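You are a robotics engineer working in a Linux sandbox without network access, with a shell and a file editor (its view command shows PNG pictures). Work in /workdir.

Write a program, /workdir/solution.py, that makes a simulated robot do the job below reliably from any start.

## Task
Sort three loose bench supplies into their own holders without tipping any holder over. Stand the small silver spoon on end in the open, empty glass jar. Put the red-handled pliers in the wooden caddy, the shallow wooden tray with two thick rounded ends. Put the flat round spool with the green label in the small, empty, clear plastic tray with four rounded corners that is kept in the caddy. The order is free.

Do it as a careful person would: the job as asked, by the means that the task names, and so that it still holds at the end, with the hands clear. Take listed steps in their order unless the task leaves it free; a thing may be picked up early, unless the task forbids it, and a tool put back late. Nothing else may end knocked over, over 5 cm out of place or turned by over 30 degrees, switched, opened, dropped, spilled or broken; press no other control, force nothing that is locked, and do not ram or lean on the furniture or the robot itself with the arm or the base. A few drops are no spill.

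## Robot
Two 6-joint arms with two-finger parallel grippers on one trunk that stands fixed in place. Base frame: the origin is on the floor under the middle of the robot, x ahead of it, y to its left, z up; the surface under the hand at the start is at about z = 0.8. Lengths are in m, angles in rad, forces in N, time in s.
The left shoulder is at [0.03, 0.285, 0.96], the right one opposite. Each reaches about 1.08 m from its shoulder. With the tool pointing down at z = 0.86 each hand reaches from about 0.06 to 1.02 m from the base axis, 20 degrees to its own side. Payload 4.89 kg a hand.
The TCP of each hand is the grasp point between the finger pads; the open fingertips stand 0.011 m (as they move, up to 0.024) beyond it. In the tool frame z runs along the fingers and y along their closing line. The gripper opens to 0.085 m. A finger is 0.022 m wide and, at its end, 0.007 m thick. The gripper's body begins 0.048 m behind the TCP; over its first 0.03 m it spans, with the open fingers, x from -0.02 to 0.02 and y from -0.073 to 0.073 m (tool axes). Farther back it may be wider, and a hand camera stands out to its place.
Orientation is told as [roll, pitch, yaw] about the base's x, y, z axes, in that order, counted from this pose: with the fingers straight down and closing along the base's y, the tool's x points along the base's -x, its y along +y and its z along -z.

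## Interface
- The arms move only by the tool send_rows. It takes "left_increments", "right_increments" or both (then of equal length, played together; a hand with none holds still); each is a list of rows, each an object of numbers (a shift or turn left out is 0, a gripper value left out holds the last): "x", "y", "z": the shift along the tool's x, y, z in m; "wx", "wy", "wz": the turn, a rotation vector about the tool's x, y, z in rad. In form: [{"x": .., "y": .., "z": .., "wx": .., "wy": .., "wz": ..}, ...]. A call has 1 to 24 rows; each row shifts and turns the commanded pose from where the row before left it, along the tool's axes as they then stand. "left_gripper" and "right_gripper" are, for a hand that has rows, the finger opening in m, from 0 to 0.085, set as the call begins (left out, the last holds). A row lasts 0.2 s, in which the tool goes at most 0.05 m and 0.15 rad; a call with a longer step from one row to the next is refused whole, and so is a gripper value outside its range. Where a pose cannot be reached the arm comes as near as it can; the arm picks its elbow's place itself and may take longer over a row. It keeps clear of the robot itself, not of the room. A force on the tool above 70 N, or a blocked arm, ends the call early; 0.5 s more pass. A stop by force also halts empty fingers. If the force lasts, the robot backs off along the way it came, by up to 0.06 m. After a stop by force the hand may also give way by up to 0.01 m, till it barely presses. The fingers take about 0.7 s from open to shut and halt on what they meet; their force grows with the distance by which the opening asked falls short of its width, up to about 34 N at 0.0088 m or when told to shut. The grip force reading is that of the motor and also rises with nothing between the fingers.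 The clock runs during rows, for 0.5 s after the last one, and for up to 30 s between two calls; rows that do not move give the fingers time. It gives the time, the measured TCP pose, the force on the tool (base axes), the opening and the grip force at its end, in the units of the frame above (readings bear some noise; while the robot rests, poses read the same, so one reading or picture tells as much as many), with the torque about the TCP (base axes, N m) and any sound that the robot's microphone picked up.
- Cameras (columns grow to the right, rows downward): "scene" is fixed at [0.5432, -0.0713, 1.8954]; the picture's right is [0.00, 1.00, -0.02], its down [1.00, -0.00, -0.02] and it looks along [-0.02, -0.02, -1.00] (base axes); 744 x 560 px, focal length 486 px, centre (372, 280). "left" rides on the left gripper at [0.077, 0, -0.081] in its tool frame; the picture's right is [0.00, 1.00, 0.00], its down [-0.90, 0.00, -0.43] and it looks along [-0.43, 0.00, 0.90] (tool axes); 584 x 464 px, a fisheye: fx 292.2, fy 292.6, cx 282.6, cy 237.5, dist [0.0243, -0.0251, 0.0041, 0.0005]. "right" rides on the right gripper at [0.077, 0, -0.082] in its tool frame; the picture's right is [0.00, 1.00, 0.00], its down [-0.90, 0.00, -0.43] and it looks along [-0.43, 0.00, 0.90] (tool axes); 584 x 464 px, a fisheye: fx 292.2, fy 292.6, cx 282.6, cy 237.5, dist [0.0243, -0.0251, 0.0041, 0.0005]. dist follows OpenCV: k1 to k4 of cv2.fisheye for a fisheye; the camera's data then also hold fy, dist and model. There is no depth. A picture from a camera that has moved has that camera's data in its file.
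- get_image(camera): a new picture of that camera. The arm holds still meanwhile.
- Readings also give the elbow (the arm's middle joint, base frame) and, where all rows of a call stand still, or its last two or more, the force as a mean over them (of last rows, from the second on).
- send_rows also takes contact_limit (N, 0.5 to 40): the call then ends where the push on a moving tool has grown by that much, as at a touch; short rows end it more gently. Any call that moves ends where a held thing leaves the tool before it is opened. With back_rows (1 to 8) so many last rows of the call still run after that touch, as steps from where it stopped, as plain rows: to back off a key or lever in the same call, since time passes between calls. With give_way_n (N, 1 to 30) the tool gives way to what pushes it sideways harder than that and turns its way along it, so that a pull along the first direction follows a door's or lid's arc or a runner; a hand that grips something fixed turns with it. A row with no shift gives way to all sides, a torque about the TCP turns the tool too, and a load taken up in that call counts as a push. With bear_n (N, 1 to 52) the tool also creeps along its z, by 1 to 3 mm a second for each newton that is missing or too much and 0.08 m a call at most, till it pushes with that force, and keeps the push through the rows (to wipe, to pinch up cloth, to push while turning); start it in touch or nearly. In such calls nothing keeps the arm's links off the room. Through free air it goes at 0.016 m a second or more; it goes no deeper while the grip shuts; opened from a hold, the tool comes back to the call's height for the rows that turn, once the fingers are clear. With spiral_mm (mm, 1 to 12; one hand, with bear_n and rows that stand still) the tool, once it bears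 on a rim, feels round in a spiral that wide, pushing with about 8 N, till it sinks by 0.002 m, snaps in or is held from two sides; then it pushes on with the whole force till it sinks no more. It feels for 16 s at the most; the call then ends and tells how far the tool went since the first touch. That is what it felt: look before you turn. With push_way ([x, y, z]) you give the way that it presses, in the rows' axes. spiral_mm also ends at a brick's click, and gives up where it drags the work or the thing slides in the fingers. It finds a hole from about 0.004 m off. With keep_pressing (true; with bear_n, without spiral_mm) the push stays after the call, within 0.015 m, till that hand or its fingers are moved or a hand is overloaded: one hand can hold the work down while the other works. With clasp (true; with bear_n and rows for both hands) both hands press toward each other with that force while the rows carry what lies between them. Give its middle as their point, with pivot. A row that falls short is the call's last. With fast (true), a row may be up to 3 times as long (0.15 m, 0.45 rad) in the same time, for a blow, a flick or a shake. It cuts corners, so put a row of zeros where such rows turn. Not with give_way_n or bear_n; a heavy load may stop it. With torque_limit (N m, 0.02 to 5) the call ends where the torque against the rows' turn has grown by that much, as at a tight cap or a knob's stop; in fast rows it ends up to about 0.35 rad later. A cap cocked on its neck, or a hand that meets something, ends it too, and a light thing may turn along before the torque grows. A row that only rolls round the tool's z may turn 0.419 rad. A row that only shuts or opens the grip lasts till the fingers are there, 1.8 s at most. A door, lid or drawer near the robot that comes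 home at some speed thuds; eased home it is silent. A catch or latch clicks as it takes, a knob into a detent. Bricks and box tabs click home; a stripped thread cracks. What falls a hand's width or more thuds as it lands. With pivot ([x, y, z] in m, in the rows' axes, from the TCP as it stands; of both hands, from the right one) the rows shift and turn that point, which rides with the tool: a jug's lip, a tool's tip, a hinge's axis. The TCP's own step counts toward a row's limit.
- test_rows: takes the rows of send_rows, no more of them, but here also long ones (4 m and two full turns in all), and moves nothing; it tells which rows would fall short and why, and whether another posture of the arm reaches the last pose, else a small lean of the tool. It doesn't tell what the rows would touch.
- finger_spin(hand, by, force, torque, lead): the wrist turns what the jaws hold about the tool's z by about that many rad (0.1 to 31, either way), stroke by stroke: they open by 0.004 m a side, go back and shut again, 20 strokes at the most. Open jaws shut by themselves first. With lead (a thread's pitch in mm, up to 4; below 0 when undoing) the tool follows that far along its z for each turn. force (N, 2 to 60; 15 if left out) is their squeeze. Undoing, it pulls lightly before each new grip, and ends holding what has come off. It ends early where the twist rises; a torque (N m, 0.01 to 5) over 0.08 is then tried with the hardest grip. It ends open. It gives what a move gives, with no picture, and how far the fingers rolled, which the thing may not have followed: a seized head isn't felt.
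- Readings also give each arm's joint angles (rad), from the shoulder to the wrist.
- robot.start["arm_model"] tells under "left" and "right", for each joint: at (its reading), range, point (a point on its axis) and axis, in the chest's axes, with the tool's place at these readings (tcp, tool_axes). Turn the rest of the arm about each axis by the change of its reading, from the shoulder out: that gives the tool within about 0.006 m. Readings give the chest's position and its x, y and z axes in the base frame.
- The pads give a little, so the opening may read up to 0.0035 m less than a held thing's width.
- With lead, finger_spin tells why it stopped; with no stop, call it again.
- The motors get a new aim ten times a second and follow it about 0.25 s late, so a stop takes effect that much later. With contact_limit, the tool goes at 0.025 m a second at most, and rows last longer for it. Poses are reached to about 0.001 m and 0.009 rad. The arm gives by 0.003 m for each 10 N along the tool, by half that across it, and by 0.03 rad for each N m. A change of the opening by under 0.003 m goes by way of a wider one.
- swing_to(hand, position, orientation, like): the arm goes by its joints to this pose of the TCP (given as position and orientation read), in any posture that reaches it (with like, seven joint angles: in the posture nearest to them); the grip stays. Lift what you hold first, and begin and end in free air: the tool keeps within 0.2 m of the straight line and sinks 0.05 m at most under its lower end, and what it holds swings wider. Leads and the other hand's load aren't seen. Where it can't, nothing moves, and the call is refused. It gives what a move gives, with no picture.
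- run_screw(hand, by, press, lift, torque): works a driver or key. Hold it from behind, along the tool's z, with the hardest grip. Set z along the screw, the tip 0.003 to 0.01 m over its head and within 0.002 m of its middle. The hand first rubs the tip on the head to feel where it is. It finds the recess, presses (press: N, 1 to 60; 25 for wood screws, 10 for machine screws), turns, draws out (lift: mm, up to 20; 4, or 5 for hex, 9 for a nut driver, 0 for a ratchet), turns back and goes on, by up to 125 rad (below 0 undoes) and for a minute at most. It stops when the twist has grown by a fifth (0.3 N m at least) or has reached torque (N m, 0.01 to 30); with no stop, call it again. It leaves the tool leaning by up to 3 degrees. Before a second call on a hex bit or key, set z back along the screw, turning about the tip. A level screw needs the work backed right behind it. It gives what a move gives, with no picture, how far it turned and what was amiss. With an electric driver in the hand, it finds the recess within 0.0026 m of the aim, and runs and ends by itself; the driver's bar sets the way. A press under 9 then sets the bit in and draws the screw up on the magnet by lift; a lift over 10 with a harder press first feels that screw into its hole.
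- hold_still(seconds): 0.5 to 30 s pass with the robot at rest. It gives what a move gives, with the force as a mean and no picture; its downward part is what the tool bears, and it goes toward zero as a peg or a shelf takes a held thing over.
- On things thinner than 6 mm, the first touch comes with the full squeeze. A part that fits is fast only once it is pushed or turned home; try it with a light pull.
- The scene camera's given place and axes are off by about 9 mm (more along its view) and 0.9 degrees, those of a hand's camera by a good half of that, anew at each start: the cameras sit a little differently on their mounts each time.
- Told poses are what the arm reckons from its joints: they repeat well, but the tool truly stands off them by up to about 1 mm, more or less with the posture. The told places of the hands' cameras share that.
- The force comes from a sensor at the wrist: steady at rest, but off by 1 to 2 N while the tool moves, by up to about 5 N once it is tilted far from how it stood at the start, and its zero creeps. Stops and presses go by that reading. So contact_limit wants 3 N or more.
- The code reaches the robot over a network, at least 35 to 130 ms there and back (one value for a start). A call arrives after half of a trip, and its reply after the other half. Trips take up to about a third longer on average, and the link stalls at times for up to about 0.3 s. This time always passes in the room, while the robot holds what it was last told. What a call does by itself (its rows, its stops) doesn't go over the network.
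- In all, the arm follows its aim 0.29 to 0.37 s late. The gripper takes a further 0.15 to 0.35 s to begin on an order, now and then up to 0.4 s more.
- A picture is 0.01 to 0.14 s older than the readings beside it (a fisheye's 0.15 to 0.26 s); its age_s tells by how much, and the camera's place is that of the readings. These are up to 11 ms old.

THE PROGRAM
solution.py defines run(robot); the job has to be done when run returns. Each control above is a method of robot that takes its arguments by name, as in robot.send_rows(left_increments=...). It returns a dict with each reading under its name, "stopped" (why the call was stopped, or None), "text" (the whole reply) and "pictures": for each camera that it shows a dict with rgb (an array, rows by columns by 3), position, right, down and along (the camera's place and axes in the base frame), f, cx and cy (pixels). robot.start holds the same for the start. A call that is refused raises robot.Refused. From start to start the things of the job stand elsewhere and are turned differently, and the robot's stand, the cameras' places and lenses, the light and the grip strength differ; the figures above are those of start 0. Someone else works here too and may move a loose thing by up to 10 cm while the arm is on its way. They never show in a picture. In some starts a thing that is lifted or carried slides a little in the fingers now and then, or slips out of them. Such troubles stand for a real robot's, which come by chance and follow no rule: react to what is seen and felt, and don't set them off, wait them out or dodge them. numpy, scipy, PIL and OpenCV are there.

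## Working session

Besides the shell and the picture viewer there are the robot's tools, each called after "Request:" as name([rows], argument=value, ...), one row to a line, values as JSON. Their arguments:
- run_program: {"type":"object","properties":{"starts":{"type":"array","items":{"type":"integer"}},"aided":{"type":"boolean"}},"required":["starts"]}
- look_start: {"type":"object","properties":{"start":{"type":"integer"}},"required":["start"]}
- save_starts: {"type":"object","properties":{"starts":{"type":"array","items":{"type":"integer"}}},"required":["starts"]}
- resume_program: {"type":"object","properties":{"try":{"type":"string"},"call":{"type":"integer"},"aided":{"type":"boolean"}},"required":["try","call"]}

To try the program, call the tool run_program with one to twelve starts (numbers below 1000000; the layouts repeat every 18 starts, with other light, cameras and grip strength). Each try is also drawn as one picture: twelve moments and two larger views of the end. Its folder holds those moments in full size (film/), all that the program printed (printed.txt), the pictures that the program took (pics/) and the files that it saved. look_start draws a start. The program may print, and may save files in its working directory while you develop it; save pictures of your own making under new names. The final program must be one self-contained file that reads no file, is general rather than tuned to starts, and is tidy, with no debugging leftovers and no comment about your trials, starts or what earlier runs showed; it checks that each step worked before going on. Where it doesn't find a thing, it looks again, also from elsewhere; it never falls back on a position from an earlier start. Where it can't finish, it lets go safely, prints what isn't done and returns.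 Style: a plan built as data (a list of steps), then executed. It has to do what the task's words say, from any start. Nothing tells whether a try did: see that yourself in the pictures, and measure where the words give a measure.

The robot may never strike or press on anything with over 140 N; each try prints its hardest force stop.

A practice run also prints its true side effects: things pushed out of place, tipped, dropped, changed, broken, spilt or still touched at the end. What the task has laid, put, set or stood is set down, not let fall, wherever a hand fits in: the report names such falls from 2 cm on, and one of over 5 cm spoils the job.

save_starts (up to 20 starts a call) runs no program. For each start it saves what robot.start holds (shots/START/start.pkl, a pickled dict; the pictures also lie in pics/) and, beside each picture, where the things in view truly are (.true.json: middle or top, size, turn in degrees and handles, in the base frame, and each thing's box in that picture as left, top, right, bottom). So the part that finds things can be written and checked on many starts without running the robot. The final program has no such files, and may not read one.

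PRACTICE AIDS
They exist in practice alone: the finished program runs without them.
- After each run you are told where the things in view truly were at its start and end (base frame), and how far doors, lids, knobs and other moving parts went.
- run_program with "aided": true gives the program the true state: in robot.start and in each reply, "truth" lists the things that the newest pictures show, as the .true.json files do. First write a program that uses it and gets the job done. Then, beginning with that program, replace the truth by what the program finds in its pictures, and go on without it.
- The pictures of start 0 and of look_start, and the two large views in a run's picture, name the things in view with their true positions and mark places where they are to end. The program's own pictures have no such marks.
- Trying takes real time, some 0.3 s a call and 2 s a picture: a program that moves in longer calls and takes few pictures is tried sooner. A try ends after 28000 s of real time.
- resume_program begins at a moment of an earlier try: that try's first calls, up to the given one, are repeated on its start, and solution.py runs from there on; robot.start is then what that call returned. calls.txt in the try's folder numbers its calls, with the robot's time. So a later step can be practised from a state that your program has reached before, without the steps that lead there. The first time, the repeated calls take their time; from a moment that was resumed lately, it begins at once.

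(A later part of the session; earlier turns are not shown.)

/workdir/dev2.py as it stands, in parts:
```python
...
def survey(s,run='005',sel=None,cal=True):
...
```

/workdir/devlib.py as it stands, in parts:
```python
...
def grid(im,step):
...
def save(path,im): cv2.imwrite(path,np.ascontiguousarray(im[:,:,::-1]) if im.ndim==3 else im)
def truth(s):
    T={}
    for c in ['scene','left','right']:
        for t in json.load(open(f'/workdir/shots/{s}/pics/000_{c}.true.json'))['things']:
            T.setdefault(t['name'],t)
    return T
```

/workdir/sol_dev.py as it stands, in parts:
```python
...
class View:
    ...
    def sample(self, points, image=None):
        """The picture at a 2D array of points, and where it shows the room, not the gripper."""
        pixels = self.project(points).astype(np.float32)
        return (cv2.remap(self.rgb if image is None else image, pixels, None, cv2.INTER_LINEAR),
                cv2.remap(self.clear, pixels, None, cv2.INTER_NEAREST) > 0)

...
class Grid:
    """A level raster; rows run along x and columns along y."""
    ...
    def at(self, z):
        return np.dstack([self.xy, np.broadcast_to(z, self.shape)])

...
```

View /tmp/a.png

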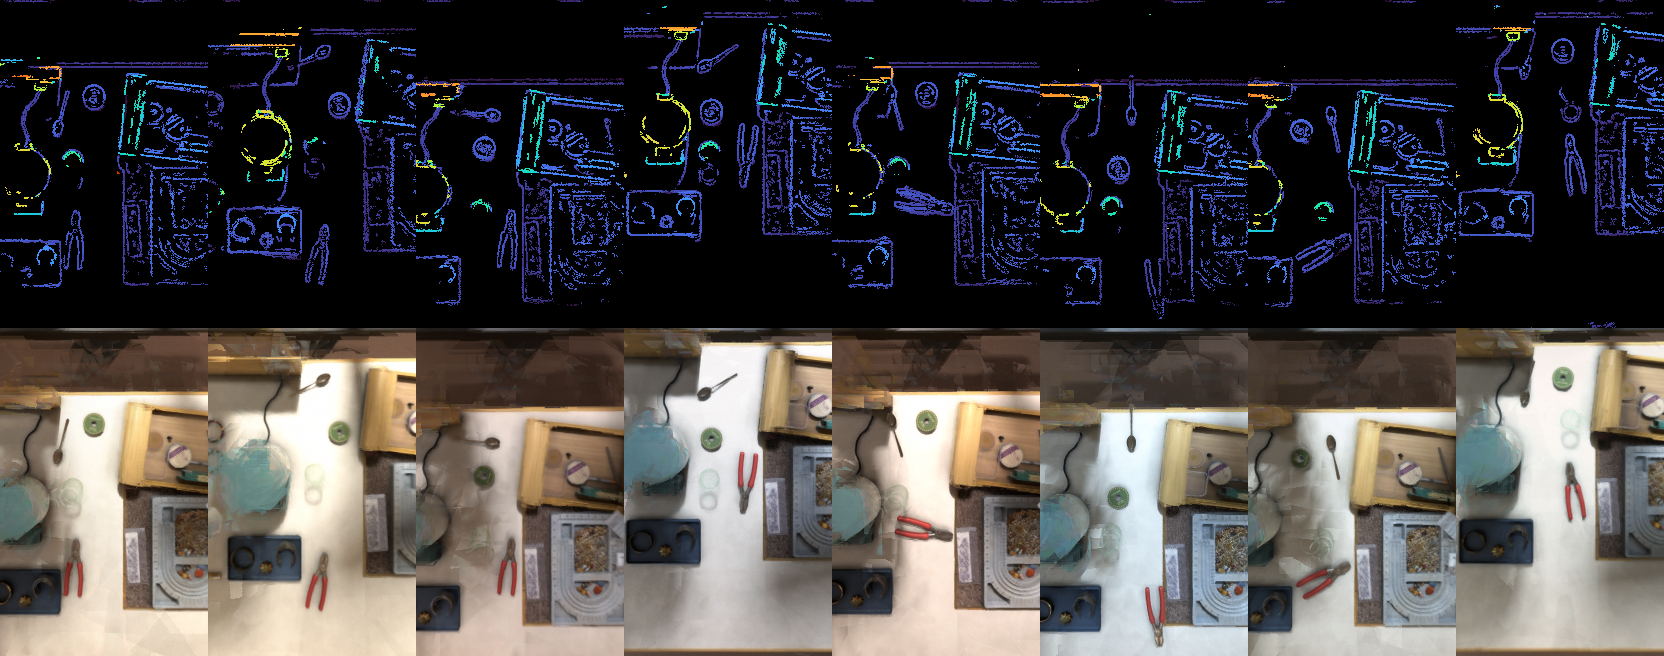

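```bash
cd /workdir && ls && cat build.sh && for f in src/*.py; do echo "=== $f"; cat $f; done
```

```text
build.sh
caltest.py
core0.py
dev2.py
devlib.py
log.txt
mont.py
pics
runs
shots
sol_dev.py
solution.py
src
st.py
st2.py
start0
tab.py
#!/bin/bash
cd /workdir; cat src/[0-9]*.py > sol_dev.py
=== src/10_head.py
import itertools

import cv2
import numpy as np
from scipy import ndimage
from scipy.optimize import least_squares, minimize
from scipy.spatial import cKDTree
from scipy.spatial.transform import Rotation

UP = np.array([0.0, 0.0, 1.0])
DOWN = np.diag([-1.0, 1.0, -1.0])       # tool axes at orientation [0, 0, 0]
BENCH = 0.8
OPEN = 0.085
rad = np.radians


class Trouble(Exception):
    """A step did not have the effect that it should have."""


def unit(v):
    return v / np.linalg.norm(v, axis=-1, keepdims=True)


def turn(vector):
    return Rotation.from_rotvec(vector).as_matrix()


def heading(angle):
    return np.array([np.cos(angle), np.sin(angle), 0.0])


def tool_axes(camera_side, pitch=0.0, roll=0.0):
    """Fingers down with the camera toward a heading; a pitch above 0 points them to that side."""
    return turn(UP * (camera_side + np.pi)) @ turn([0, pitch, 0]) @ turn([roll, 0, 0]) @ DOWN


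def fingertip(width):
    """How far the fingertips stand beyond the TCP at this opening."""
    return np.sqrt(0.05715 ** 2 - (width / 2 - 0.0049) ** 2) - 0.0322

=== src/15_dev.py
def dbg(*a):  #DEV
    with open("log.txt", "a") as f:  #DEV
        print(*a, file=f)  #DEV
=== src/20_arm.py

# ---------------------------------------------------------------- the arm

class Linkage:
    """Closed-form kinematics of one arm, in its elbow-up posture."""

    def __init__(self, start, hand):
        model = start["arm_model"][hand]
        chest = np.array(start["chest position"])
        point, axis = np.array(model["point"]) + chest, np.array(model["axis"])
        side = axis[1]

        def planar(v):
            return np.linalg.norm(v - side * (v @ side))

        wrist = point[5] + axis[5] * ((point[6] - point[5]) @ axis[5])
        self.foot = point[0]
        self.offset = (wrist - self.foot) @ side
        self.upper, self.fore = planar(point[3] - point[1]), planar(point[4] - point[3])
        self.knuckle = planar(wrist - point[4])
        self.tool = np.linalg.norm(np.array(model["tcp"]) + chest - wrist)
        self.twist_limit = model["range"][6][1] - 0.11

    def wrist(self, position, along):
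        """The wrist's centre, the normal of the arm's plane and the axis of the last joint but one."""
        centre = position - self.tool * along
        x, y = (centre - self.foot)[:2]
        azimuth = np.arctan2(y, x) - np.arcsin(np.clip(self.offset / np.hypot(x, y), -1, 1))
        side = heading(azimuth + np.pi / 2)
        return centre, side, unit(np.cross(along, side))

    def twist(self, position, axes):
        out = self.wrist(position, axes[:, 2])[2]
        return np.arctan2(out @ axes[:, 1], -out @ axes[:, 0])

    def axes(self, position, along, twist):
        out = self.wrist(position, along)[2]
        x = -out * np.cos(twist) - np.cross(along, out) * np.sin(twist)
        return np.stack([x, np.cross(along, x), along], 1)

    def spheres(self, position, axes):
        """Rows of x, y, z, radius that cover the arm at this tool pose; None if it is out of reach."""
        centre, side, out = self.wrist(position, axes[:, 2])
        inner = centre - self.knuckle * out
        end = inner - self.offset * side
        span = np.linalg.norm(end - self.foot)
        bend = axes[:, 2] @ side * np.sign(self.offset)
        if (not 0.2 < span < self.upper + self.fore - 0.008 or not -0.85 < bend < 0.95
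                or abs(self.twist(position, axes)) > self.twist_limit
                or np.hypot(*(centre - self.foot)[:2]) < 0.27):
            return None
        line = (end - self.foot) / span
        near = (span ** 2 + self.upper ** 2 - self.fore ** 2) / (2 * span)
        elbow = self.foot + line * near + np.cross(line, side) * np.sqrt(self.upper ** 2 - near ** 2)
        shift = self.offset * side
        links = [(self.foot + shift, elbow + shift, 0.058), (elbow + shift, elbow, 0.06), (elbow, end, 0.044),
                 (end - 0.2 * shift, inner, 0.046), (inner - 0.02 * out, centre, 0.046),
                 (centre - 0.02 * axes[:, 2], centre + 0.1 * axes[:, 2], 0.044)]
        return np.vstack([np.c_[np.linspace(a, b, 2 + int(np.linalg.norm(b - a) / 0.03)),
                                np.full(2 + int(np.linalg.norm(b - a) / 0.03), r)] for a, b, r in links])


class Arm:
    """Moves one hand and keeps its latest readings."""

    def __init__(self, robot, hand):
        self.robot, self.hand = robot, hand
        self.linkage = Linkage(robot.start, hand)
        self.read(robot.start)

    def read(self, reply):
        self.position = np.array(reply[self.hand + "_position"])
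        self.axes = Rotation.from_euler("xyz", reply[self.hand + "_orientation"]).as_matrix() @ DOWN
        self.width = reply[self.hand + "_width"]
        self.stopped = reply["stopped"]
        self.reply = reply  #DEV

    def send(self, rows, width=None, **options):
        options[self.hand + "_increments"] = rows
        if width is not None:
            options[self.hand + "_gripper"] = float(np.clip(width, 0, OPEN))
        self.read(self.robot.send_rows(**options))

    def line(self, position, axes, step, origin=None):
        """Poses along a straight line of the TCP, on which the last joint turns evenly."""
        p0, r0 = origin or (self.position, self.axes)
        t0, t1 = self.linkage.twist(p0, r0), self.linkage.twist(position, axes)
        swing = np.arccos(np.clip(r0[:, 2] @ axes[:, 2], -1, 1))
        count = int(max(1, np.ceil(np.linalg.norm(position - p0) / step),
                        np.ceil((np.hypot(t1 - t0, swing) + np.linalg.norm(position - p0)) / min(0.12, 5 * step))))
        poses = []
        for u in np.linspace(0, 1, count + 1):
            p = p0 + u * (position - p0)
            poses.append((p, self.linkage.axes(p, unit(r0[:, 2] + u * (axes[:, 2] - r0[:, 2])), t0 + u * (t1 - t0))))
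        return poses

    def move(self, position, axes=None, step=0.035, width=None, touch=None):
        """Go along a straight line; tells whether the move was stopped, as by a touch."""
        poses = self.line(np.array(position, float), self.axes if axes is None else axes, step)
        rows = [dict(zip(("x", "y", "z", "wx", "wy", "wz"),
                         map(float, [*ra.T @ (b - a), *Rotation.from_matrix(ra.T @ rb).as_rotvec()])))
                for (a, ra), (b, rb) in zip(poses, poses[1:])]
        options = {"contact_limit": touch} if touch else {}
        for first in range(0, len(rows), 24):
            self.send(rows[first:first + 24], width, **options)
            if self.stopped:
                break
        dbg("move", self.hand[0], len(rows), self.position, "err", np.round((self.position - position) * 1e3, 1), np.round(Rotation.from_matrix(self.axes @ poses[-1][1].T).as_rotvec(), 3), "w", self.width, "F", self.reply[self.hand + "_contact_force"], "t", self.reply["clock"], (self.stopped or "")[:90], [l for l in self.reply["text"].split("\n") if "sound" in l or "short" in l] or "")  #DEV
        return bool(self.stopped)

    def grip(self, width):
        self.send([{}], width)
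        dbg("grip", width, "->", self.width, self.reply[self.hand + "_grip_force"], "F", self.reply[self.hand + "_contact_force"], "t", self.reply["clock"], self.stopped or "", [l for l in self.reply["text"].split("\n") if "sound" in l] or "")  #DEV

    def picture(self):
        """A picture from the hand's camera, once the arm has come to rest."""
        self.read(self.robot.hold_still(seconds=0.5))
        return self.robot.get_image(camera=self.hand)["pictures"][self.hand]

=== src/30_view.py

# ---------------------------------------------------------------- pictures

def hand_boxes(width):
    """The gripper as boxes (low corner, high corner) in the tool frame; the last two are its camera."""
    half, tip = width / 2, fingertip(width)
    boxes = []
    for inner, outer, deep, front, back in ((half, half + 0.011, 0.011, tip, tip - 0.012),
                                            (half, half + 0.015, 0.011, tip - 0.012, tip - 0.036),
                                            (half * 0.8, half + 0.034, 0.017, tip - 0.036, tip - 0.058),
                                            (half * 0.4, 0.05 + half * 0.6, 0.019, tip - 0.058, tip - 0.078),
                                            (0, 0.065 + half * 0.2, 0.02, tip - 0.078, -0.09)):
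        boxes += [((-deep, inner, back), (deep, outer, front)), ((-deep, -outer, back), (deep, -inner, front))]
    return np.array(boxes + [((-0.02, -0.03, -0.1), (0.02, 0.03, -0.046)),
                             ((-0.034, -0.036, -0.15), (0.036, 0.036, -0.098)),
                             ((-0.056, -0.018, -0.12), (-0.03, 0.018, -0.08)),
                             ((0.03, -0.01, -0.125), (0.075, 0.01, -0.095)),
                             ((0.06, -0.021, -0.115), (0.103, 0.021, -0.072))])


def hand_points(width, spacing=0.008):
    """Points all over the gripper, in the tool frame."""
    clouds = []
    for low, high in hand_boxes(width):
        ticks = [np.linspace(a, b, 2 + int((b - a) / spacing)) for a, b in zip(low, high)]
        grid = np.stack(np.meshgrid(*ticks, indexing="ij"), -1).reshape(-1, 3)
        clouds.append(grid[((grid == low) | (grid == high)).any(1)])
    return np.vstack(clouds)


class View:
    """A picture of a hand camera with the poses of camera and tool."""

    def __init__(self, picture, position, axes, width):
        self.rgb = np.ascontiguousarray(picture["rgb"])
        self.focal = np.array([picture["f"], picture["fy"]])
        self.centre = np.array([picture["cx"], picture["cy"]])
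        self.dist = np.array(picture["dist"])
        self.told = (np.array(picture["position"]),
                     np.stack([picture["right"], picture["down"], picture["along"]], 1))
        self.tool, self.width = (position, axes), width
        self.correct(np.zeros(6))

    def correct(self, mount):
        """Apply the error of the camera's mount: a shift and a turn in the camera's own axes."""
        self.origin = self.told[0] + self.told[1] @ mount[:3]
        self.axes = self.told[1] @ turn(mount[3:])
        rows, columns = self.rgb.shape[:2]
        v, u = np.mgrid[:rows, :columns]
        clear = (np.hypot(u - self.centre[0], v - self.centre[1]) < 0.96 * self.focal[0]).astype(np.uint8)
        clear[[0, -1]], clear[:, [0, -1]] = 0, 0
        for low, high in hand_boxes(self.width)[:-2]:
            corners = np.array(list(itertools.product(*np.linspace(low - 0.001, high + 0.001, 3).T)))
            outline = self.project(self.tool[0] + corners @ self.tool[1].T)
            cv2.fillConvexPoly(clear, cv2.convexHull(outline.astype(np.int32)), 0)
        self.clear = clear

    def stretch(self, angle):
        s = angle * angle
        return 1 + s * (self.dist[0] + s * (self.dist[1] + s * (self.dist[2] + s * self.dist[3])))

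    def project(self, points):
        local = (points - self.origin) @ self.axes
        across = np.hypot(local[..., 0], local[..., 1]) + 1e-9
        angle = np.arctan2(across, local[..., 2])
        return local[..., :2] * (angle * self.stretch(angle) / across)[..., None] * self.focal + self.centre

    def rays(self, pixels):
        """Directions in the camera's own axes."""
        flat = (pixels - self.centre) / self.focal
        radius = np.linalg.norm(flat, axis=-1, keepdims=True) + 1e-12
        angle = radius
        for _ in range(6):
            angle = radius / self.stretch(angle)
        return np.concatenate([flat * np.sin(angle) / radius, np.cos(angle)], -1)

    def sample(self, points, image=None):
        """The picture at a 2D array of points, and where it shows the room, not the gripper."""
        pixels = self.project(points).astype(np.float32)
        return (cv2.remap(self.rgb if image is None else image, pixels, None, cv2.INTER_LINEAR),
                cv2.remap(self.clear, pixels, None, cv2.INTER_NEAREST) > 0)

    def gaze(self):
        """Where the middle of the picture lies on the bench."""
        return self.origin + self.axes[:, 2] * (BENCH - self.origin[2]) / min(self.axes[2, 2], -0.5)


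class Grid:
    """A level raster; rows run along x and columns along y."""

    def __init__(self, low, high, cell):
        self.low, self.cell = np.array(low[:2], float), cell
        self.shape = tuple(np.ceil((np.array(high[:2]) - self.low) / cell).astype(int) + 1)
        self.xy = self.low + cell * np.stack(np.mgrid[:self.shape[0], :self.shape[1]], -1)

    @classmethod
    def around(cls, centre, reach, cell):
        return cls(centre[:2] - reach, centre[:2] + reach, cell)

    def at(self, z):
        return np.dstack([self.xy, np.broadcast_to(z, self.shape)])

    def index(self, points):
        return (points[..., :2] - self.low) / self.cell


def match_views(views):
    """Features seen in two views: the views' numbers and the rays in each camera's axes."""
    sift, found = cv2.SIFT_create(1500, contrastThreshold=0.015), []
    for view in views:
        grid = Grid.around(view.gaze(), 0.36, 0.0009)
        colour, clear = view.sample(grid.at(BENCH + 0.01))
        keys, codes = sift.detectAndCompute(cv2.cvtColor(colour, cv2.COLOR_RGB2GRAY),
                                            cv2.erode(clear.astype(np.uint8), np.ones((25, 25))))
        spots = grid.low + grid.cell * (np.array([key.pt[::-1] for key in keys]).reshape(-1, 2) - 0.25)
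        found.append((spots, view.rays(view.project(np.c_[spots, np.full(len(spots), BENCH + 0.01)])), codes))
    pairs = []
    for (i, a), (j, b) in itertools.combinations(enumerate(found), 2):
        if min(len(a[0]), len(b[0])) > 1:
            pairs += [(i, j, *a[1][m.queryIdx], *b[1][m.trainIdx])
                      for m, second in cv2.BFMatcher().knnMatch(a[2], b[2], k=2)
                      if m.distance < 0.72 * second.distance
                      and np.linalg.norm(a[0][m.queryIdx] - b[0][m.trainIdx]) < 0.04]
    return np.array(pairs).reshape(-1, 8)


def calibrate(views):
    """The error of the camera's mount that makes the rays to shared features meet."""
    pairs = match_views(views)
    if len(pairs) < 60:
        raise Trouble("the views share too few features to calibrate the camera")
    first, second = pairs[:, :2].astype(int).T
    origins, axes = (np.array([view.told[k] for view in views]) for k in (0, 1))

    def gaps(mount):
        turned, moved = axes @ turn(mount[3:]), origins + axes @ mount[:3]
        a = np.einsum("nij,nj->ni", turned[first], pairs[:, 2:5])
        b = np.einsum("nij,nj->ni", turned[second], pairs[:, 5:8])
        base = moved[second] - moved[first]
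        scale = np.hypot(np.linalg.norm(np.cross(base, a), axis=1), np.linalg.norm(np.cross(base, b), axis=1))
        return (base * np.cross(a, b)).sum(1) / scale

    mount = np.zeros(6)
    for tolerance in (0.02, 0.004, 0.0012):
        mount = least_squares(gaps, mount, loss="cauchy", f_scale=tolerance, x_scale=0.01).x
    dbg("mount", np.round(mount * 1e3, 1), len(pairs), "px", round(np.median(abs(gaps(mount))) * 292, 2))  #DEV
    return mount

=== src/40_map.py

# ---------------------------------------------------------------- what stands in the way

def edge_points(view, partners):
    """The places in the room of a view's edges, found by sweeping a level plane through them."""
    def logs(some):
        return cv2.GaussianBlur(np.log(some.rgb.astype(np.float32) + 20), (0, 0), 1.2)

    def window(a, b):
        return cv2.blur(cv2.transform(a * b, np.ones((1, 3))), (5, 5))

    def detail(image):
        fine = image - cv2.GaussianBlur(image, (0, 0), 1.5)
        return fine / np.sqrt(window(fine, fine) + 0.025 ** 2)[..., None]

    v, u = np.mgrid[:view.rgb.shape[0]:2, :view.rgb.shape[1]:2]
    rays = (view.rays(np.dstack([u, v])) @ view.axes.T).astype(np.float32)
    usable = (cv2.erode(view.clear[::2, ::2], np.ones((5, 5))) > 0) & (rays[..., 2] < -0.5)
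    rays /= np.minimum(rays[..., 2:], -0.1)
    own = logs(view)[::2, ::2]
    slope = np.sqrt(sum((cv2.Sobel(own, -1, dx, 1 - dx) ** 2).sum(2) for dx in (0, 1)))
    usable &= slope > 0.75 * cv2.dilate(slope, np.ones((5, 5)))
    own, images = detail(own), [logs(partner) for partner in partners]
    levels = BENCH + np.arange(-0.02, 0.2, 0.004)
    scores = []
    for z in levels:
        samples = [partner.sample(view.origin + rays * (z - view.origin[2]), image)
                   for partner, image in zip(partners, images)]
        scores.append(np.sort([(window(own, detail(seen)) * clear)[usable] for seen, clear in samples], 0)[-2])
    scores = np.array(scores)
    level, best = scores.argmax(0), scores.max(0)
    rival = np.where(abs(np.arange(len(levels))[:, None] - level) > 3, scores, -1).max(0)
    sure = (best > 0.5) & (best > rival + 0.15) & (level > 0) & (level < len(levels) - 1)
    return view.origin + rays[usable][sure] * (levels[level[sure], None] - view.origin[2])


def relief_points(row):
    """Points on what stands on the bench, each confirmed from another view of the row."""
    clouds = [edge_points(view, [row[j] for j in sorted(range(len(row)), key=lambda j: abs(j - i))[1:4]])
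              for i, view in enumerate(row)]
    kept = []
    for i, cloud in enumerate(clouds):
        others = cKDTree(np.vstack(clouds[:i] + clouds[i + 1:]))
        kept.append(cloud[others.query(cloud, k=3)[0][:, -1] < 0.008])
    return np.vstack(kept)
```

```bash
cd /workdir && cat devlib.py dev2.py mont.py tab.py; ls runs; tail -60 solution.py
```

```text
import json,numpy as np,cv2,pickle
def loadpic(path):
    p=json.load(open(path.replace('.png','.json')))
    p={k:(np.array(v) if isinstance(v,list) else v) for k,v in p.items()}
    p['rgb']=cv2.imread(path)[:,:,::-1].copy()
    return p
def project(p,X):
    X=np.asarray(X,float); A=np.stack([p['right'],p['down'],p['along']],1)
    c=(X-p['position'])@A
    if 'dist' in p:
        r=np.hypot(c[...,0],c[...,1])+1e-12; t=np.arctan2(r,c[...,2]); k=p['dist']
        td=t*(1+k[0]*t**2+k[1]*t**4+k[2]*t**6+k[3]*t**8)
        return np.stack([p['f']*td*c[...,0]/r+p['cx'],p['fy']*td*c[...,1]/r+p['cy']],-1)
    return np.stack([p['f']*c[...,0]/c[...,2]+p['cx'],p['f']*c[...,1]/c[...,2]+p['cy']],-1)
def ortho(p,c,half,z,res=0.0005,yaw=0):
    hx,hy=(half,half) if np.isscalar(half) else half
    u=np.arange(-hx,hx,res); v=np.arange(-hy,hy,res)
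    U,V=np.meshgrid(u,v,indexing='ij'); cs,sn=np.cos(yaw),np.sin(yaw)
    X=np.stack([c[0]+cs*U-sn*V,c[1]+sn*U+cs*V,np.full_like(U,z)],-1)
    uv=project(p,X).astype(np.float32)
    return cv2.remap(p['rgb'],uv[...,0],uv[...,1],cv2.INTER_CUBIC)
def grid(im,step):
    im=im.copy(); h,w=im.shape[:2]
    for k in range(-50,51):
        col=(255,0,0) if k==0 else (0,0,255)
        for y in range(0,h,6): 
            x=w//2+k*step
            if 0<=x<w: im[y,x]=col
        for x in range(0,w,6):
            y=h//2+k*step
            if 0<=y<h: im[y,x]=col
    return im
def save(path,im): cv2.imwrite(path,np.ascontiguousarray(im[:,:,::-1]) if im.ndim==3 else im)
def truth(s):
    T={}
    for c in ['scene','left','right']:
        for t in json.load(open(f'/workdir/shots/{s}/pics/000_{c}.true.json'))['things']:
            T.setdefault(t['name'],t)
    return T
import pickle,numpy as np,cv2,time,os
import sol_dev as S
from devlib import truth,save
def survey(s,run='005',sel=None,cal=True):
    d=pickle.load(open(f'/workdir/runs/{run}_start{s}/survey.pkl','rb'))
    V=[S.View(v['pic'],v['p'],v['R'],v['w']) for v in d['views']]
    f=f'/tmp/mount_{run}_{s}.npy'
    if cal:
        if not os.path.exists(f): np.save(f,S.calibrate(V))
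        for v in V: v.correct(np.load(f))
    return [V[i] for i in sel] if sel else V
import sys
from PIL import Image, ImageDraw
# mont.py out cols scale files...
out,cols,sc=sys.argv[1],int(sys.argv[2]),float(sys.argv[3]); fs=sys.argv[4:]
ims=[Image.open(f).convert('RGB') for f in fs]
w=int(max(i.width for i in ims)*sc); h=int(max(i.height for i in ims)*sc)
W=Image.new('RGB',(w*cols,h*((len(ims)+cols-1)//cols)))
for k,(i,f) in enumerate(zip(ims,fs)):
    i=i.resize((int(i.width*sc),int(i.height*sc)),Image.LANCZOS)
    ImageDraw.Draw(i).text((3,3),'/'.join(f.split('/')[-3:]),fill=(255,255,0))
    W.paste(i,((k%cols)*w,(k//cols)*h))
W.save(out)
import json,pickle,sys,glob
for s in (map(int,sys.argv[1:]) if len(sys.argv)>1 else range(18)):
    T={}
    for c in ['scene','left','right']:
        for t in json.load(open(f'shots/{s}/pics/000_{c}.true.json'))['things']:
            T.setdefault(t['name'],t)
    d=pickle.load(open(f'shots/{s}/start.pkl','rb'))
    print('---',s,d['left_position'],d['right_position'],d['pictures']['scene']['position'],d['pictures']['scene']['f'],d['chest position'])
    for n,t in T.items():
        if n in ['bead spoon','empty bead jar','pliers','wooden caddy','stretch cord spool','clear spool tray','ultrasonic cleaner']:
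            print('  ',n,t['centre'],t.get('size'),t.get('yaw'),t.get('foot_top_z'),t.get('handles',''))
    print('   others',[n for n in T if n not in ['bead spoon','empty bead jar','pliers','wooden caddy','stretch cord spool','clear spool tray','ultrasonic cleaner']])
002_start0
003_start0
004_start0
004_start1
004_start2
004_start3
004_start4
004_start5
005_start0
005_start10
005_start11
005_start13
005_start15
005_start17
005_start5
005_start8
        keys, codes = sift.detectAndCompute(cv2.cvtColor(colour, cv2.COLOR_RGB2GRAY),
                                            cv2.erode(clear.astype(np.uint8), np.ones((25, 25))))
        spots = grid.low + grid.cell * (np.array([key.pt[::-1] for key in keys]).reshape(-1, 2) - 0.25)
        found.append((spots, view.rays(view.project(np.c_[spots, np.full(len(spots), BENCH + 0.01)])), codes))
    pairs = []
    for (i, a), (j, b) in itertools.combinations(enumerate(found), 2):
        if min(len(a[0]), len(b[0])) > 1:
            pairs += [(i, j, *a[1][m.queryIdx], *b[1][m.trainIdx])
                      for m, second in cv2.BFMatcher().knnMatch(a[2], b[2], k=2)
                      if m.distance < 0.72 * second.distance
                      and np.linalg.norm(a[0][m.queryIdx] - b[0][m.trainIdx]) < 0.04]
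    return np.array(pairs).reshape(-1, 8)


def calibrate(views):
    """The error of the camera's mount that makes the rays to shared features meet."""
    pairs = match_views(views)
    if len(pairs) < 60:
        raise Trouble("the views share too few features to calibrate the camera")
    first, second = pairs[:, :2].astype(int).T
    origins, axes = (np.array([view.told[k] for view in views]) for k in (0, 1))

    def gaps(mount):
        turned, moved = axes @ turn(mount[3:]), origins + axes @ mount[:3]
        a = np.einsum("nij,nj->ni", turned[first], pairs[:, 2:5])
        b = np.einsum("nij,nj->ni", turned[second], pairs[:, 5:8])
        base = moved[second] - moved[first]
        scale = np.hypot(np.linalg.norm(np.cross(base, a), axis=1), np.linalg.norm(np.cross(base, b), axis=1))
        return (base * np.cross(a, b)).sum(1) / scale

    mount = np.zeros(6)
    for tolerance in (0.02, 0.004, 0.0012):
        mount = least_squares(gaps, mount, loss="cauchy", f_scale=tolerance, x_scale=0.01).x
    dbg("mount", np.round(mount * 1e3, 1), len(pairs), "px", round(np.median(abs(gaps(mount))) * 292, 2))  #DEV
    return mount

def run(robot):
    import pickle
    L=Arm(robot,'left'); a=Arm(robot,'right')
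    L.move([0.45,0.48,1.25],tool_axes(rad(200)),step=0.045)
    out=[]
    V=[(0.55,-0.28,1.12,-90,0),(0.36,-0.28,1.14,-100,10),
       (0.23,-0.14,1.17,180,5),(0.29,-0.20,1.17,180,5),(0.355,-0.14,1.17,180,5),(0.42,-0.20,1.17,180,5),(0.485,-0.14,1.17,180,5),(0.55,-0.20,1.17,180,0),(0.615,-0.14,1.17,180,0),(0.68,-0.20,1.16,180,-5),(0.745,-0.13,1.15,180,-15),(0.80,-0.19,1.12,180,-20),
       (0.72,-0.02,1.12,90,0),(0.48,0.0,1.12,90,-15),(0.50,0.15,1.12,170,15),(0.36,0.13,1.12,180,-5)]
    for x,y,z,side,pitch in V:
        R=tool_axes(rad(side),rad(pitch)); p=np.array([x,y,z])-R@[0.077,0,-0.082]
        dbg('reach',a.linkage.spheres(p,R) is not None, a.linkage.twist(p,R))
        a.move(p,R,step=0.045)
        pic=a.picture()
        out.append(dict(pic=pic,p=a.position,R=a.axes,w=a.width))
    pickle.dump(dict(views=out),open('survey.pkl','wb'))
    if abs(robot.start['left_position'][0]-0.5324)<0.001:
        side=[]
        a.move([0.55,-0.05,1.08],tool_axes(rad(180)))
        R=tool_axes(rad(90),rad(-65)); p=np.array([0.55,0.27,1.17])-R@[0.077,0,-0.082]
        L.move(p,R)
        for sd,w in((180,0.085),(90,0.085),(90,0.03),(90,0.0)):
            a.move([0.55,-0.05,1.08],tool_axes(rad(sd)),width=w); a.grip(w)
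            side.append(dict(pic=L.picture(),lp=L.position,lR=L.axes,p=a.position,R=a.axes,w=a.width))
        pickle.dump(side,open('side.pkl','wb'))
```

View /workdir/start0/pics/000_scene.png

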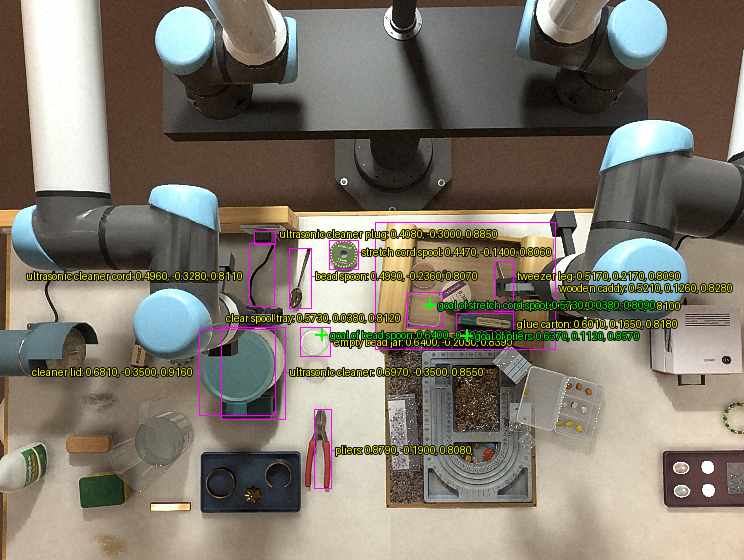

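```bash
cd /workdir && python - <<'E'
from devlib import *
for s in range(18):
    T=truth(s)
    f=lambda n:(' '.join('%.3f'%x for x in T[n]['centre'][:2])+' %4d'%T[n].get('yaw',0)) if n in T else '-'
    print(s,'| spoon',f('bead spoon'),'| jar',f('empty bead jar'),'| pl',f('pliers'),'| spool',f('stretch cord spool'),'| caddy',f('wooden caddy'),'| tray',f('clear spool tray'))
T=truth(0)
for n,t in T.items(): print(n,t['centre'],t.get('size'),t.get('yaw'))
E
```

```text
0 | spoon 0.499 -0.236  -15 | jar 0.640 -0.203  142 | pl 0.879 -0.190  176 | spool 0.447 -0.140   78 | caddy 0.521 0.126   83 | tray 0.573 0.038   83
1 | spoon 0.455 -0.198  -13 | jar 0.798 -0.191   20 | pl 0.924 -0.104    7 | spool 0.621 -0.159  177 | caddy 0.571 0.126   83 | tray 0.623 0.038   83
2 | spoon 0.288 -0.143  116 | jar 0.471 -0.133  -52 | pl 0.802 -0.052    8 | spool 0.581 -0.124  -77 | caddy 0.371 0.176   83 | tray 0.423 0.088   83
3 | spoon 0.409 -0.054  176 | jar 0.620 -0.121  -15 | pl 0.920 -0.079  131 | spool 0.509 -0.159  -53 | caddy 0.521 0.176   83 | tray 0.573 0.088   83
4 | spoon 0.275 -0.148  -42 | jar 0.411 -0.181    0 | pl 0.754 -0.071  -21 | spool 0.453 -0.090 -138 | caddy 0.371 0.176   83 | tray 0.423 0.088   83
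5 | spoon 0.333 -0.116  117 | jar 0.597 -0.101  -67 | pl 0.922 -0.078  168 | spool 0.471 -0.026  112 | caddy 0.421 0.226   83 | tray 0.473 0.138   83
6 | spoon 0.480 -0.100   90 | jar 0.646 -0.158   33 | pl 0.966 -0.103  146 | spool 0.554 -0.146 -100 | caddy 0.571 0.176   83 | tray 0.623 0.088   83
7 | spoon 0.444 -0.172  162 | jar 0.570 -0.136 -161 | pl 0.964 -0.154  139 | spool 0.739 -0.186  -40 | caddy 0.521 0.126   83 | tray 0.573 0.038   83
8 | spoon 0.499 -0.239   87 | jar 0.788 -0.228    0 | pl 0.876 -0.135  174 | spool 0.603 -0.217  -20 | caddy 0.571 0.076   83 | tray 0.623 -0.012   83
9 | spoon 0.433 -0.107   98 | jar 0.563 -0.197   51 | pl 0.835 -0.077  -13 | spool 0.580 -0.100   90 | caddy 0.571 0.176   83 | tray 0.623 0.088   83
10 | spoon 0.331 -0.139  -60 | jar 0.613 -0.164  -93 | pl 0.619 -0.062   -6 | spool 0.491 -0.158   46 | caddy 0.371 0.176   83 | tray 0.423 0.088   83
11 | spoon 0.482 -0.230 -165 | jar 0.661 -0.222 -110 | pl 0.775 -0.145   79 | spool 0.439 -0.137   35 | caddy 0.521 0.126   83 | tray 0.573 0.038   83
12 | spoon 0.430 -0.100   90 | jar 0.627 -0.093  -68 | pl 0.832 -0.027 -176 | spool 0.516 -0.172 -108 | caddy 0.521 0.176   83 | tray 0.573 0.088   83
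13 | spoon 0.455 -0.148    0 | jar 0.776 -0.208  160 | pl 1.024 -0.080    5 | spool 0.665 -0.187  121 | caddy 0.571 0.126   83 | tray 0.623 0.038   83
14 | spoon 0.480 -0.150   90 | jar 0.699 -0.130 -179 | pl 0.945 -0.112  -29 | spool 0.612 -0.162 -152 | caddy 0.571 0.126   83 | tray 0.623 0.038   83
15 | spoon 0.547 -0.163 -168 | jar 0.792 -0.197 -112 | pl 0.914 -0.187  120 | spool 0.549 -0.262  -16 | caddy 0.571 0.076   83 | tray 0.623 -0.012   83
16 | spoon 0.257 -0.101   27 | jar 0.499 -0.142  162 | pl 0.604 -0.097  -87 | spool 0.395 -0.141   26 | caddy 0.371 0.176   83 | tray 0.423 0.088   83
17 | spoon 0.322 -0.204  -14 | jar 0.435 -0.079  118 | pl 0.646 -0.063 -171 | spool 0.309 -0.101  -98 | caddy 0.371 0.176   83 | tray 0.423 0.088   83
bead spoon [0.499, -0.236, 0.807] [0.14, 0.029, 0.014] -15.0
empty bead jar [0.64, -0.203, 0.839] [0.06, 0.06, 0.078] 142.0
pliers [0.879, -0.19, 0.808] [0.173, 0.04, 0.016] 176.0
wooden caddy [0.521, 0.126, 0.828] [0.367, 0.239, 0.056] 83.0
stretch cord spool [0.447, -0.14, 0.806] [0.065, 0.065, 0.012] 78.0
clear spool tray [0.573, 0.038, 0.812] [0.073, 0.071, 0.013] 83.0
cleaner lid [0.681, -0.35, 0.916] None None
ultrasonic cleaner plug [0.408, -0.3, 0.885] [0.036, 0.04, 0.043] 90.0
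ultrasonic cleaner [0.697, -0.35, 0.855] [0.152, 0.21, 0.11] 90.0
ultrasonic cleaner cord [0.496, -0.328, 0.811] None None
cleaner start key [0.781, -0.35, 0.854] None None
glue carton [0.601, 0.165, 0.818] [0.125, 0.024, 0.026] 83.0
small glue bottle [0.601, 0.173, 0.815] [0.018, 0.018, 0.074] 160.0
bead reamer [0.566, 0.187, 0.81] [0.085, 0.009, 0.009] 82.0
tweezer leg [0.517, 0.217, 0.809] None None
beaded bangle [0.57, -0.51, 0.804] [0.07, 0.07, 0.008] 90.0
```

```bash
cd /workdir && ./build.sh && cat > mos.py <<'E'
import sys,numpy as np,cv2
import sol_dev as S
from dev2 import *
def mosaic(V,grid,z):
    ims=[];ws=[]
    P=grid.at(z)
    for v in V:
        c,m=v.sample(P)
        d=P-v.origin; cosang=-d[...,2]/np.linalg.norm(d,axis=2)
        ims.append(c); ws.append(m*cosang)
    ims=np.array(ims,np.float32); ws=np.array(ws)
    o=np.argsort(-ws,0)[:5]
    sel=np.take_along_axis(ims,o[...,None],0); w=np.take_along_axis(ws,o,0)
    sel[w<=0]=np.nan
    return np.nan_to_num(np.nanmedian(sel,0)).astype(np.uint8)
if __name__=='__main__':
    out=[]
    for s in map(int,sys.argv[1:]):
        V=survey(s); g=S.Grid([0.18,-0.38],[1.15,0.45],0.001)
        out.append(mosaic(V,g,0.808))
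    save('/tmp/m.png',np.hstack(out))
E
python mos.py 0 11 2>/dev/null
```

```text
(no output)
```

View /tmp/m.png

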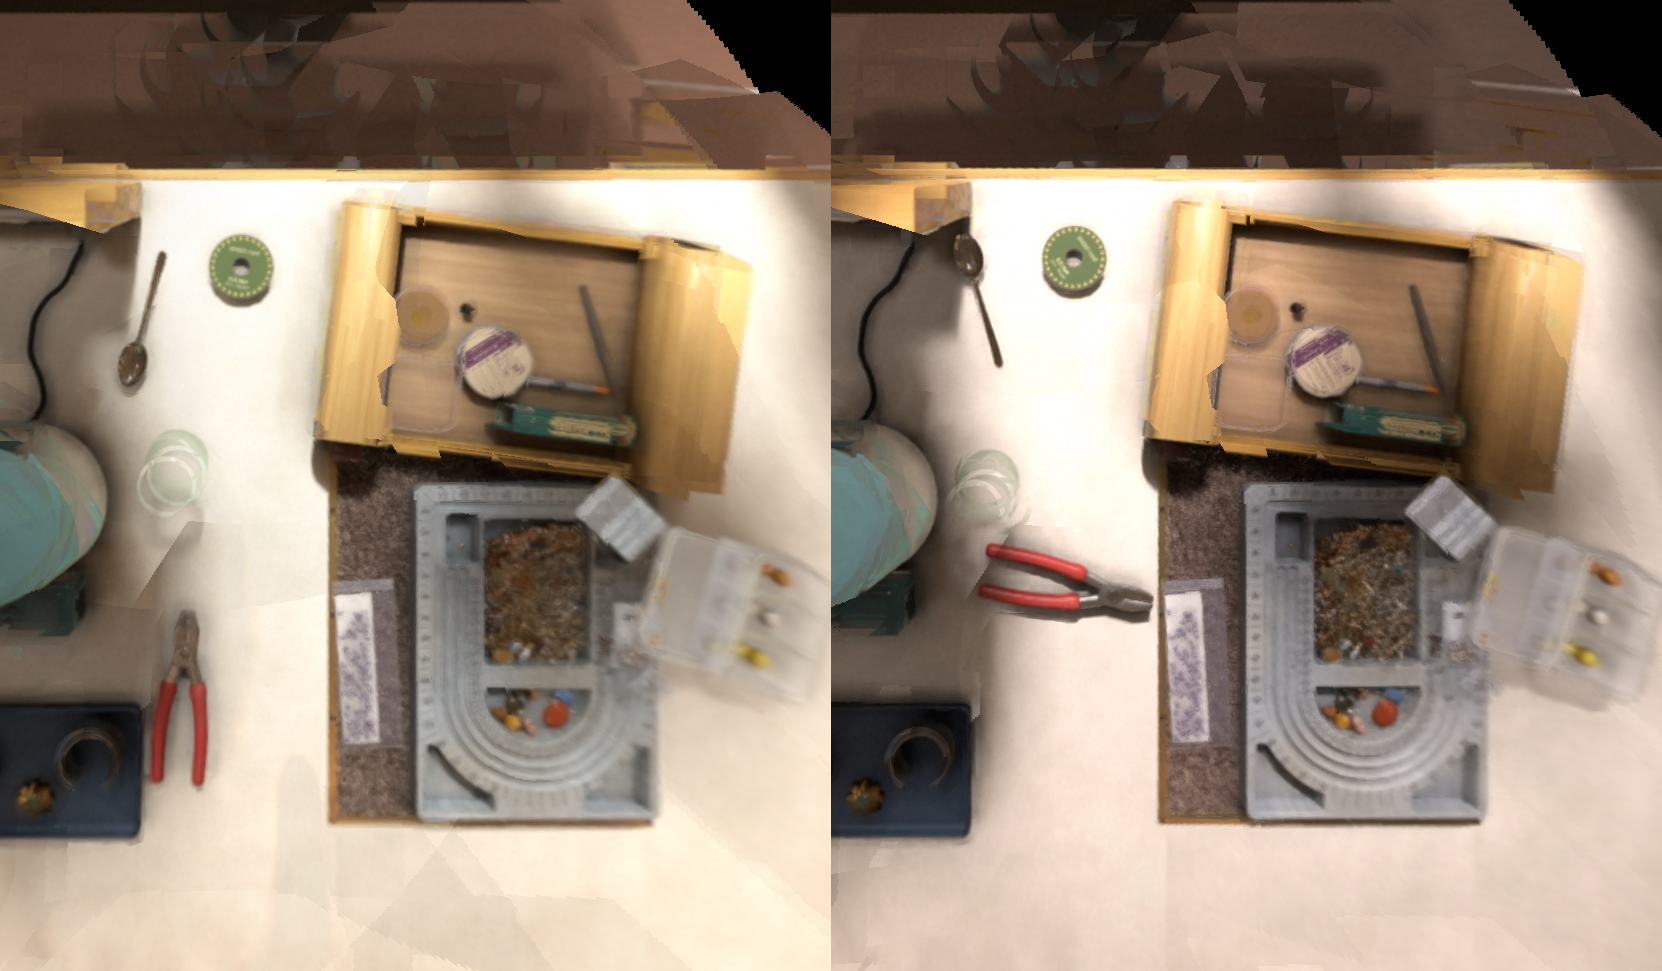

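```bash
cd /workdir && ls runs/002_start0/pics runs/003_start0/pics | grep png | tr '\n' ' '; python mont.py /tmp/m.png 5 0.62 runs/002_start0/pics/*right.png runs/003_start0/pics/*right.png
```

```text
000_left.png 000_right.png 000_scene.png 005_right.png 008_right.png 012_right.png 015_right.png 019_right.png 023_right.png 025_right.png 026_scene.png 000_left.png 000_right.png 000_scene.png 019_right.png 022_right.png 025_right.png 029_right.png 032_right.png 035_right.png 037_right.png 041_right.png 045_right.png 047_right.png 051_right.png 054_right.png 058_right.png 062_right.png 067_right.png 069_right.png 
```

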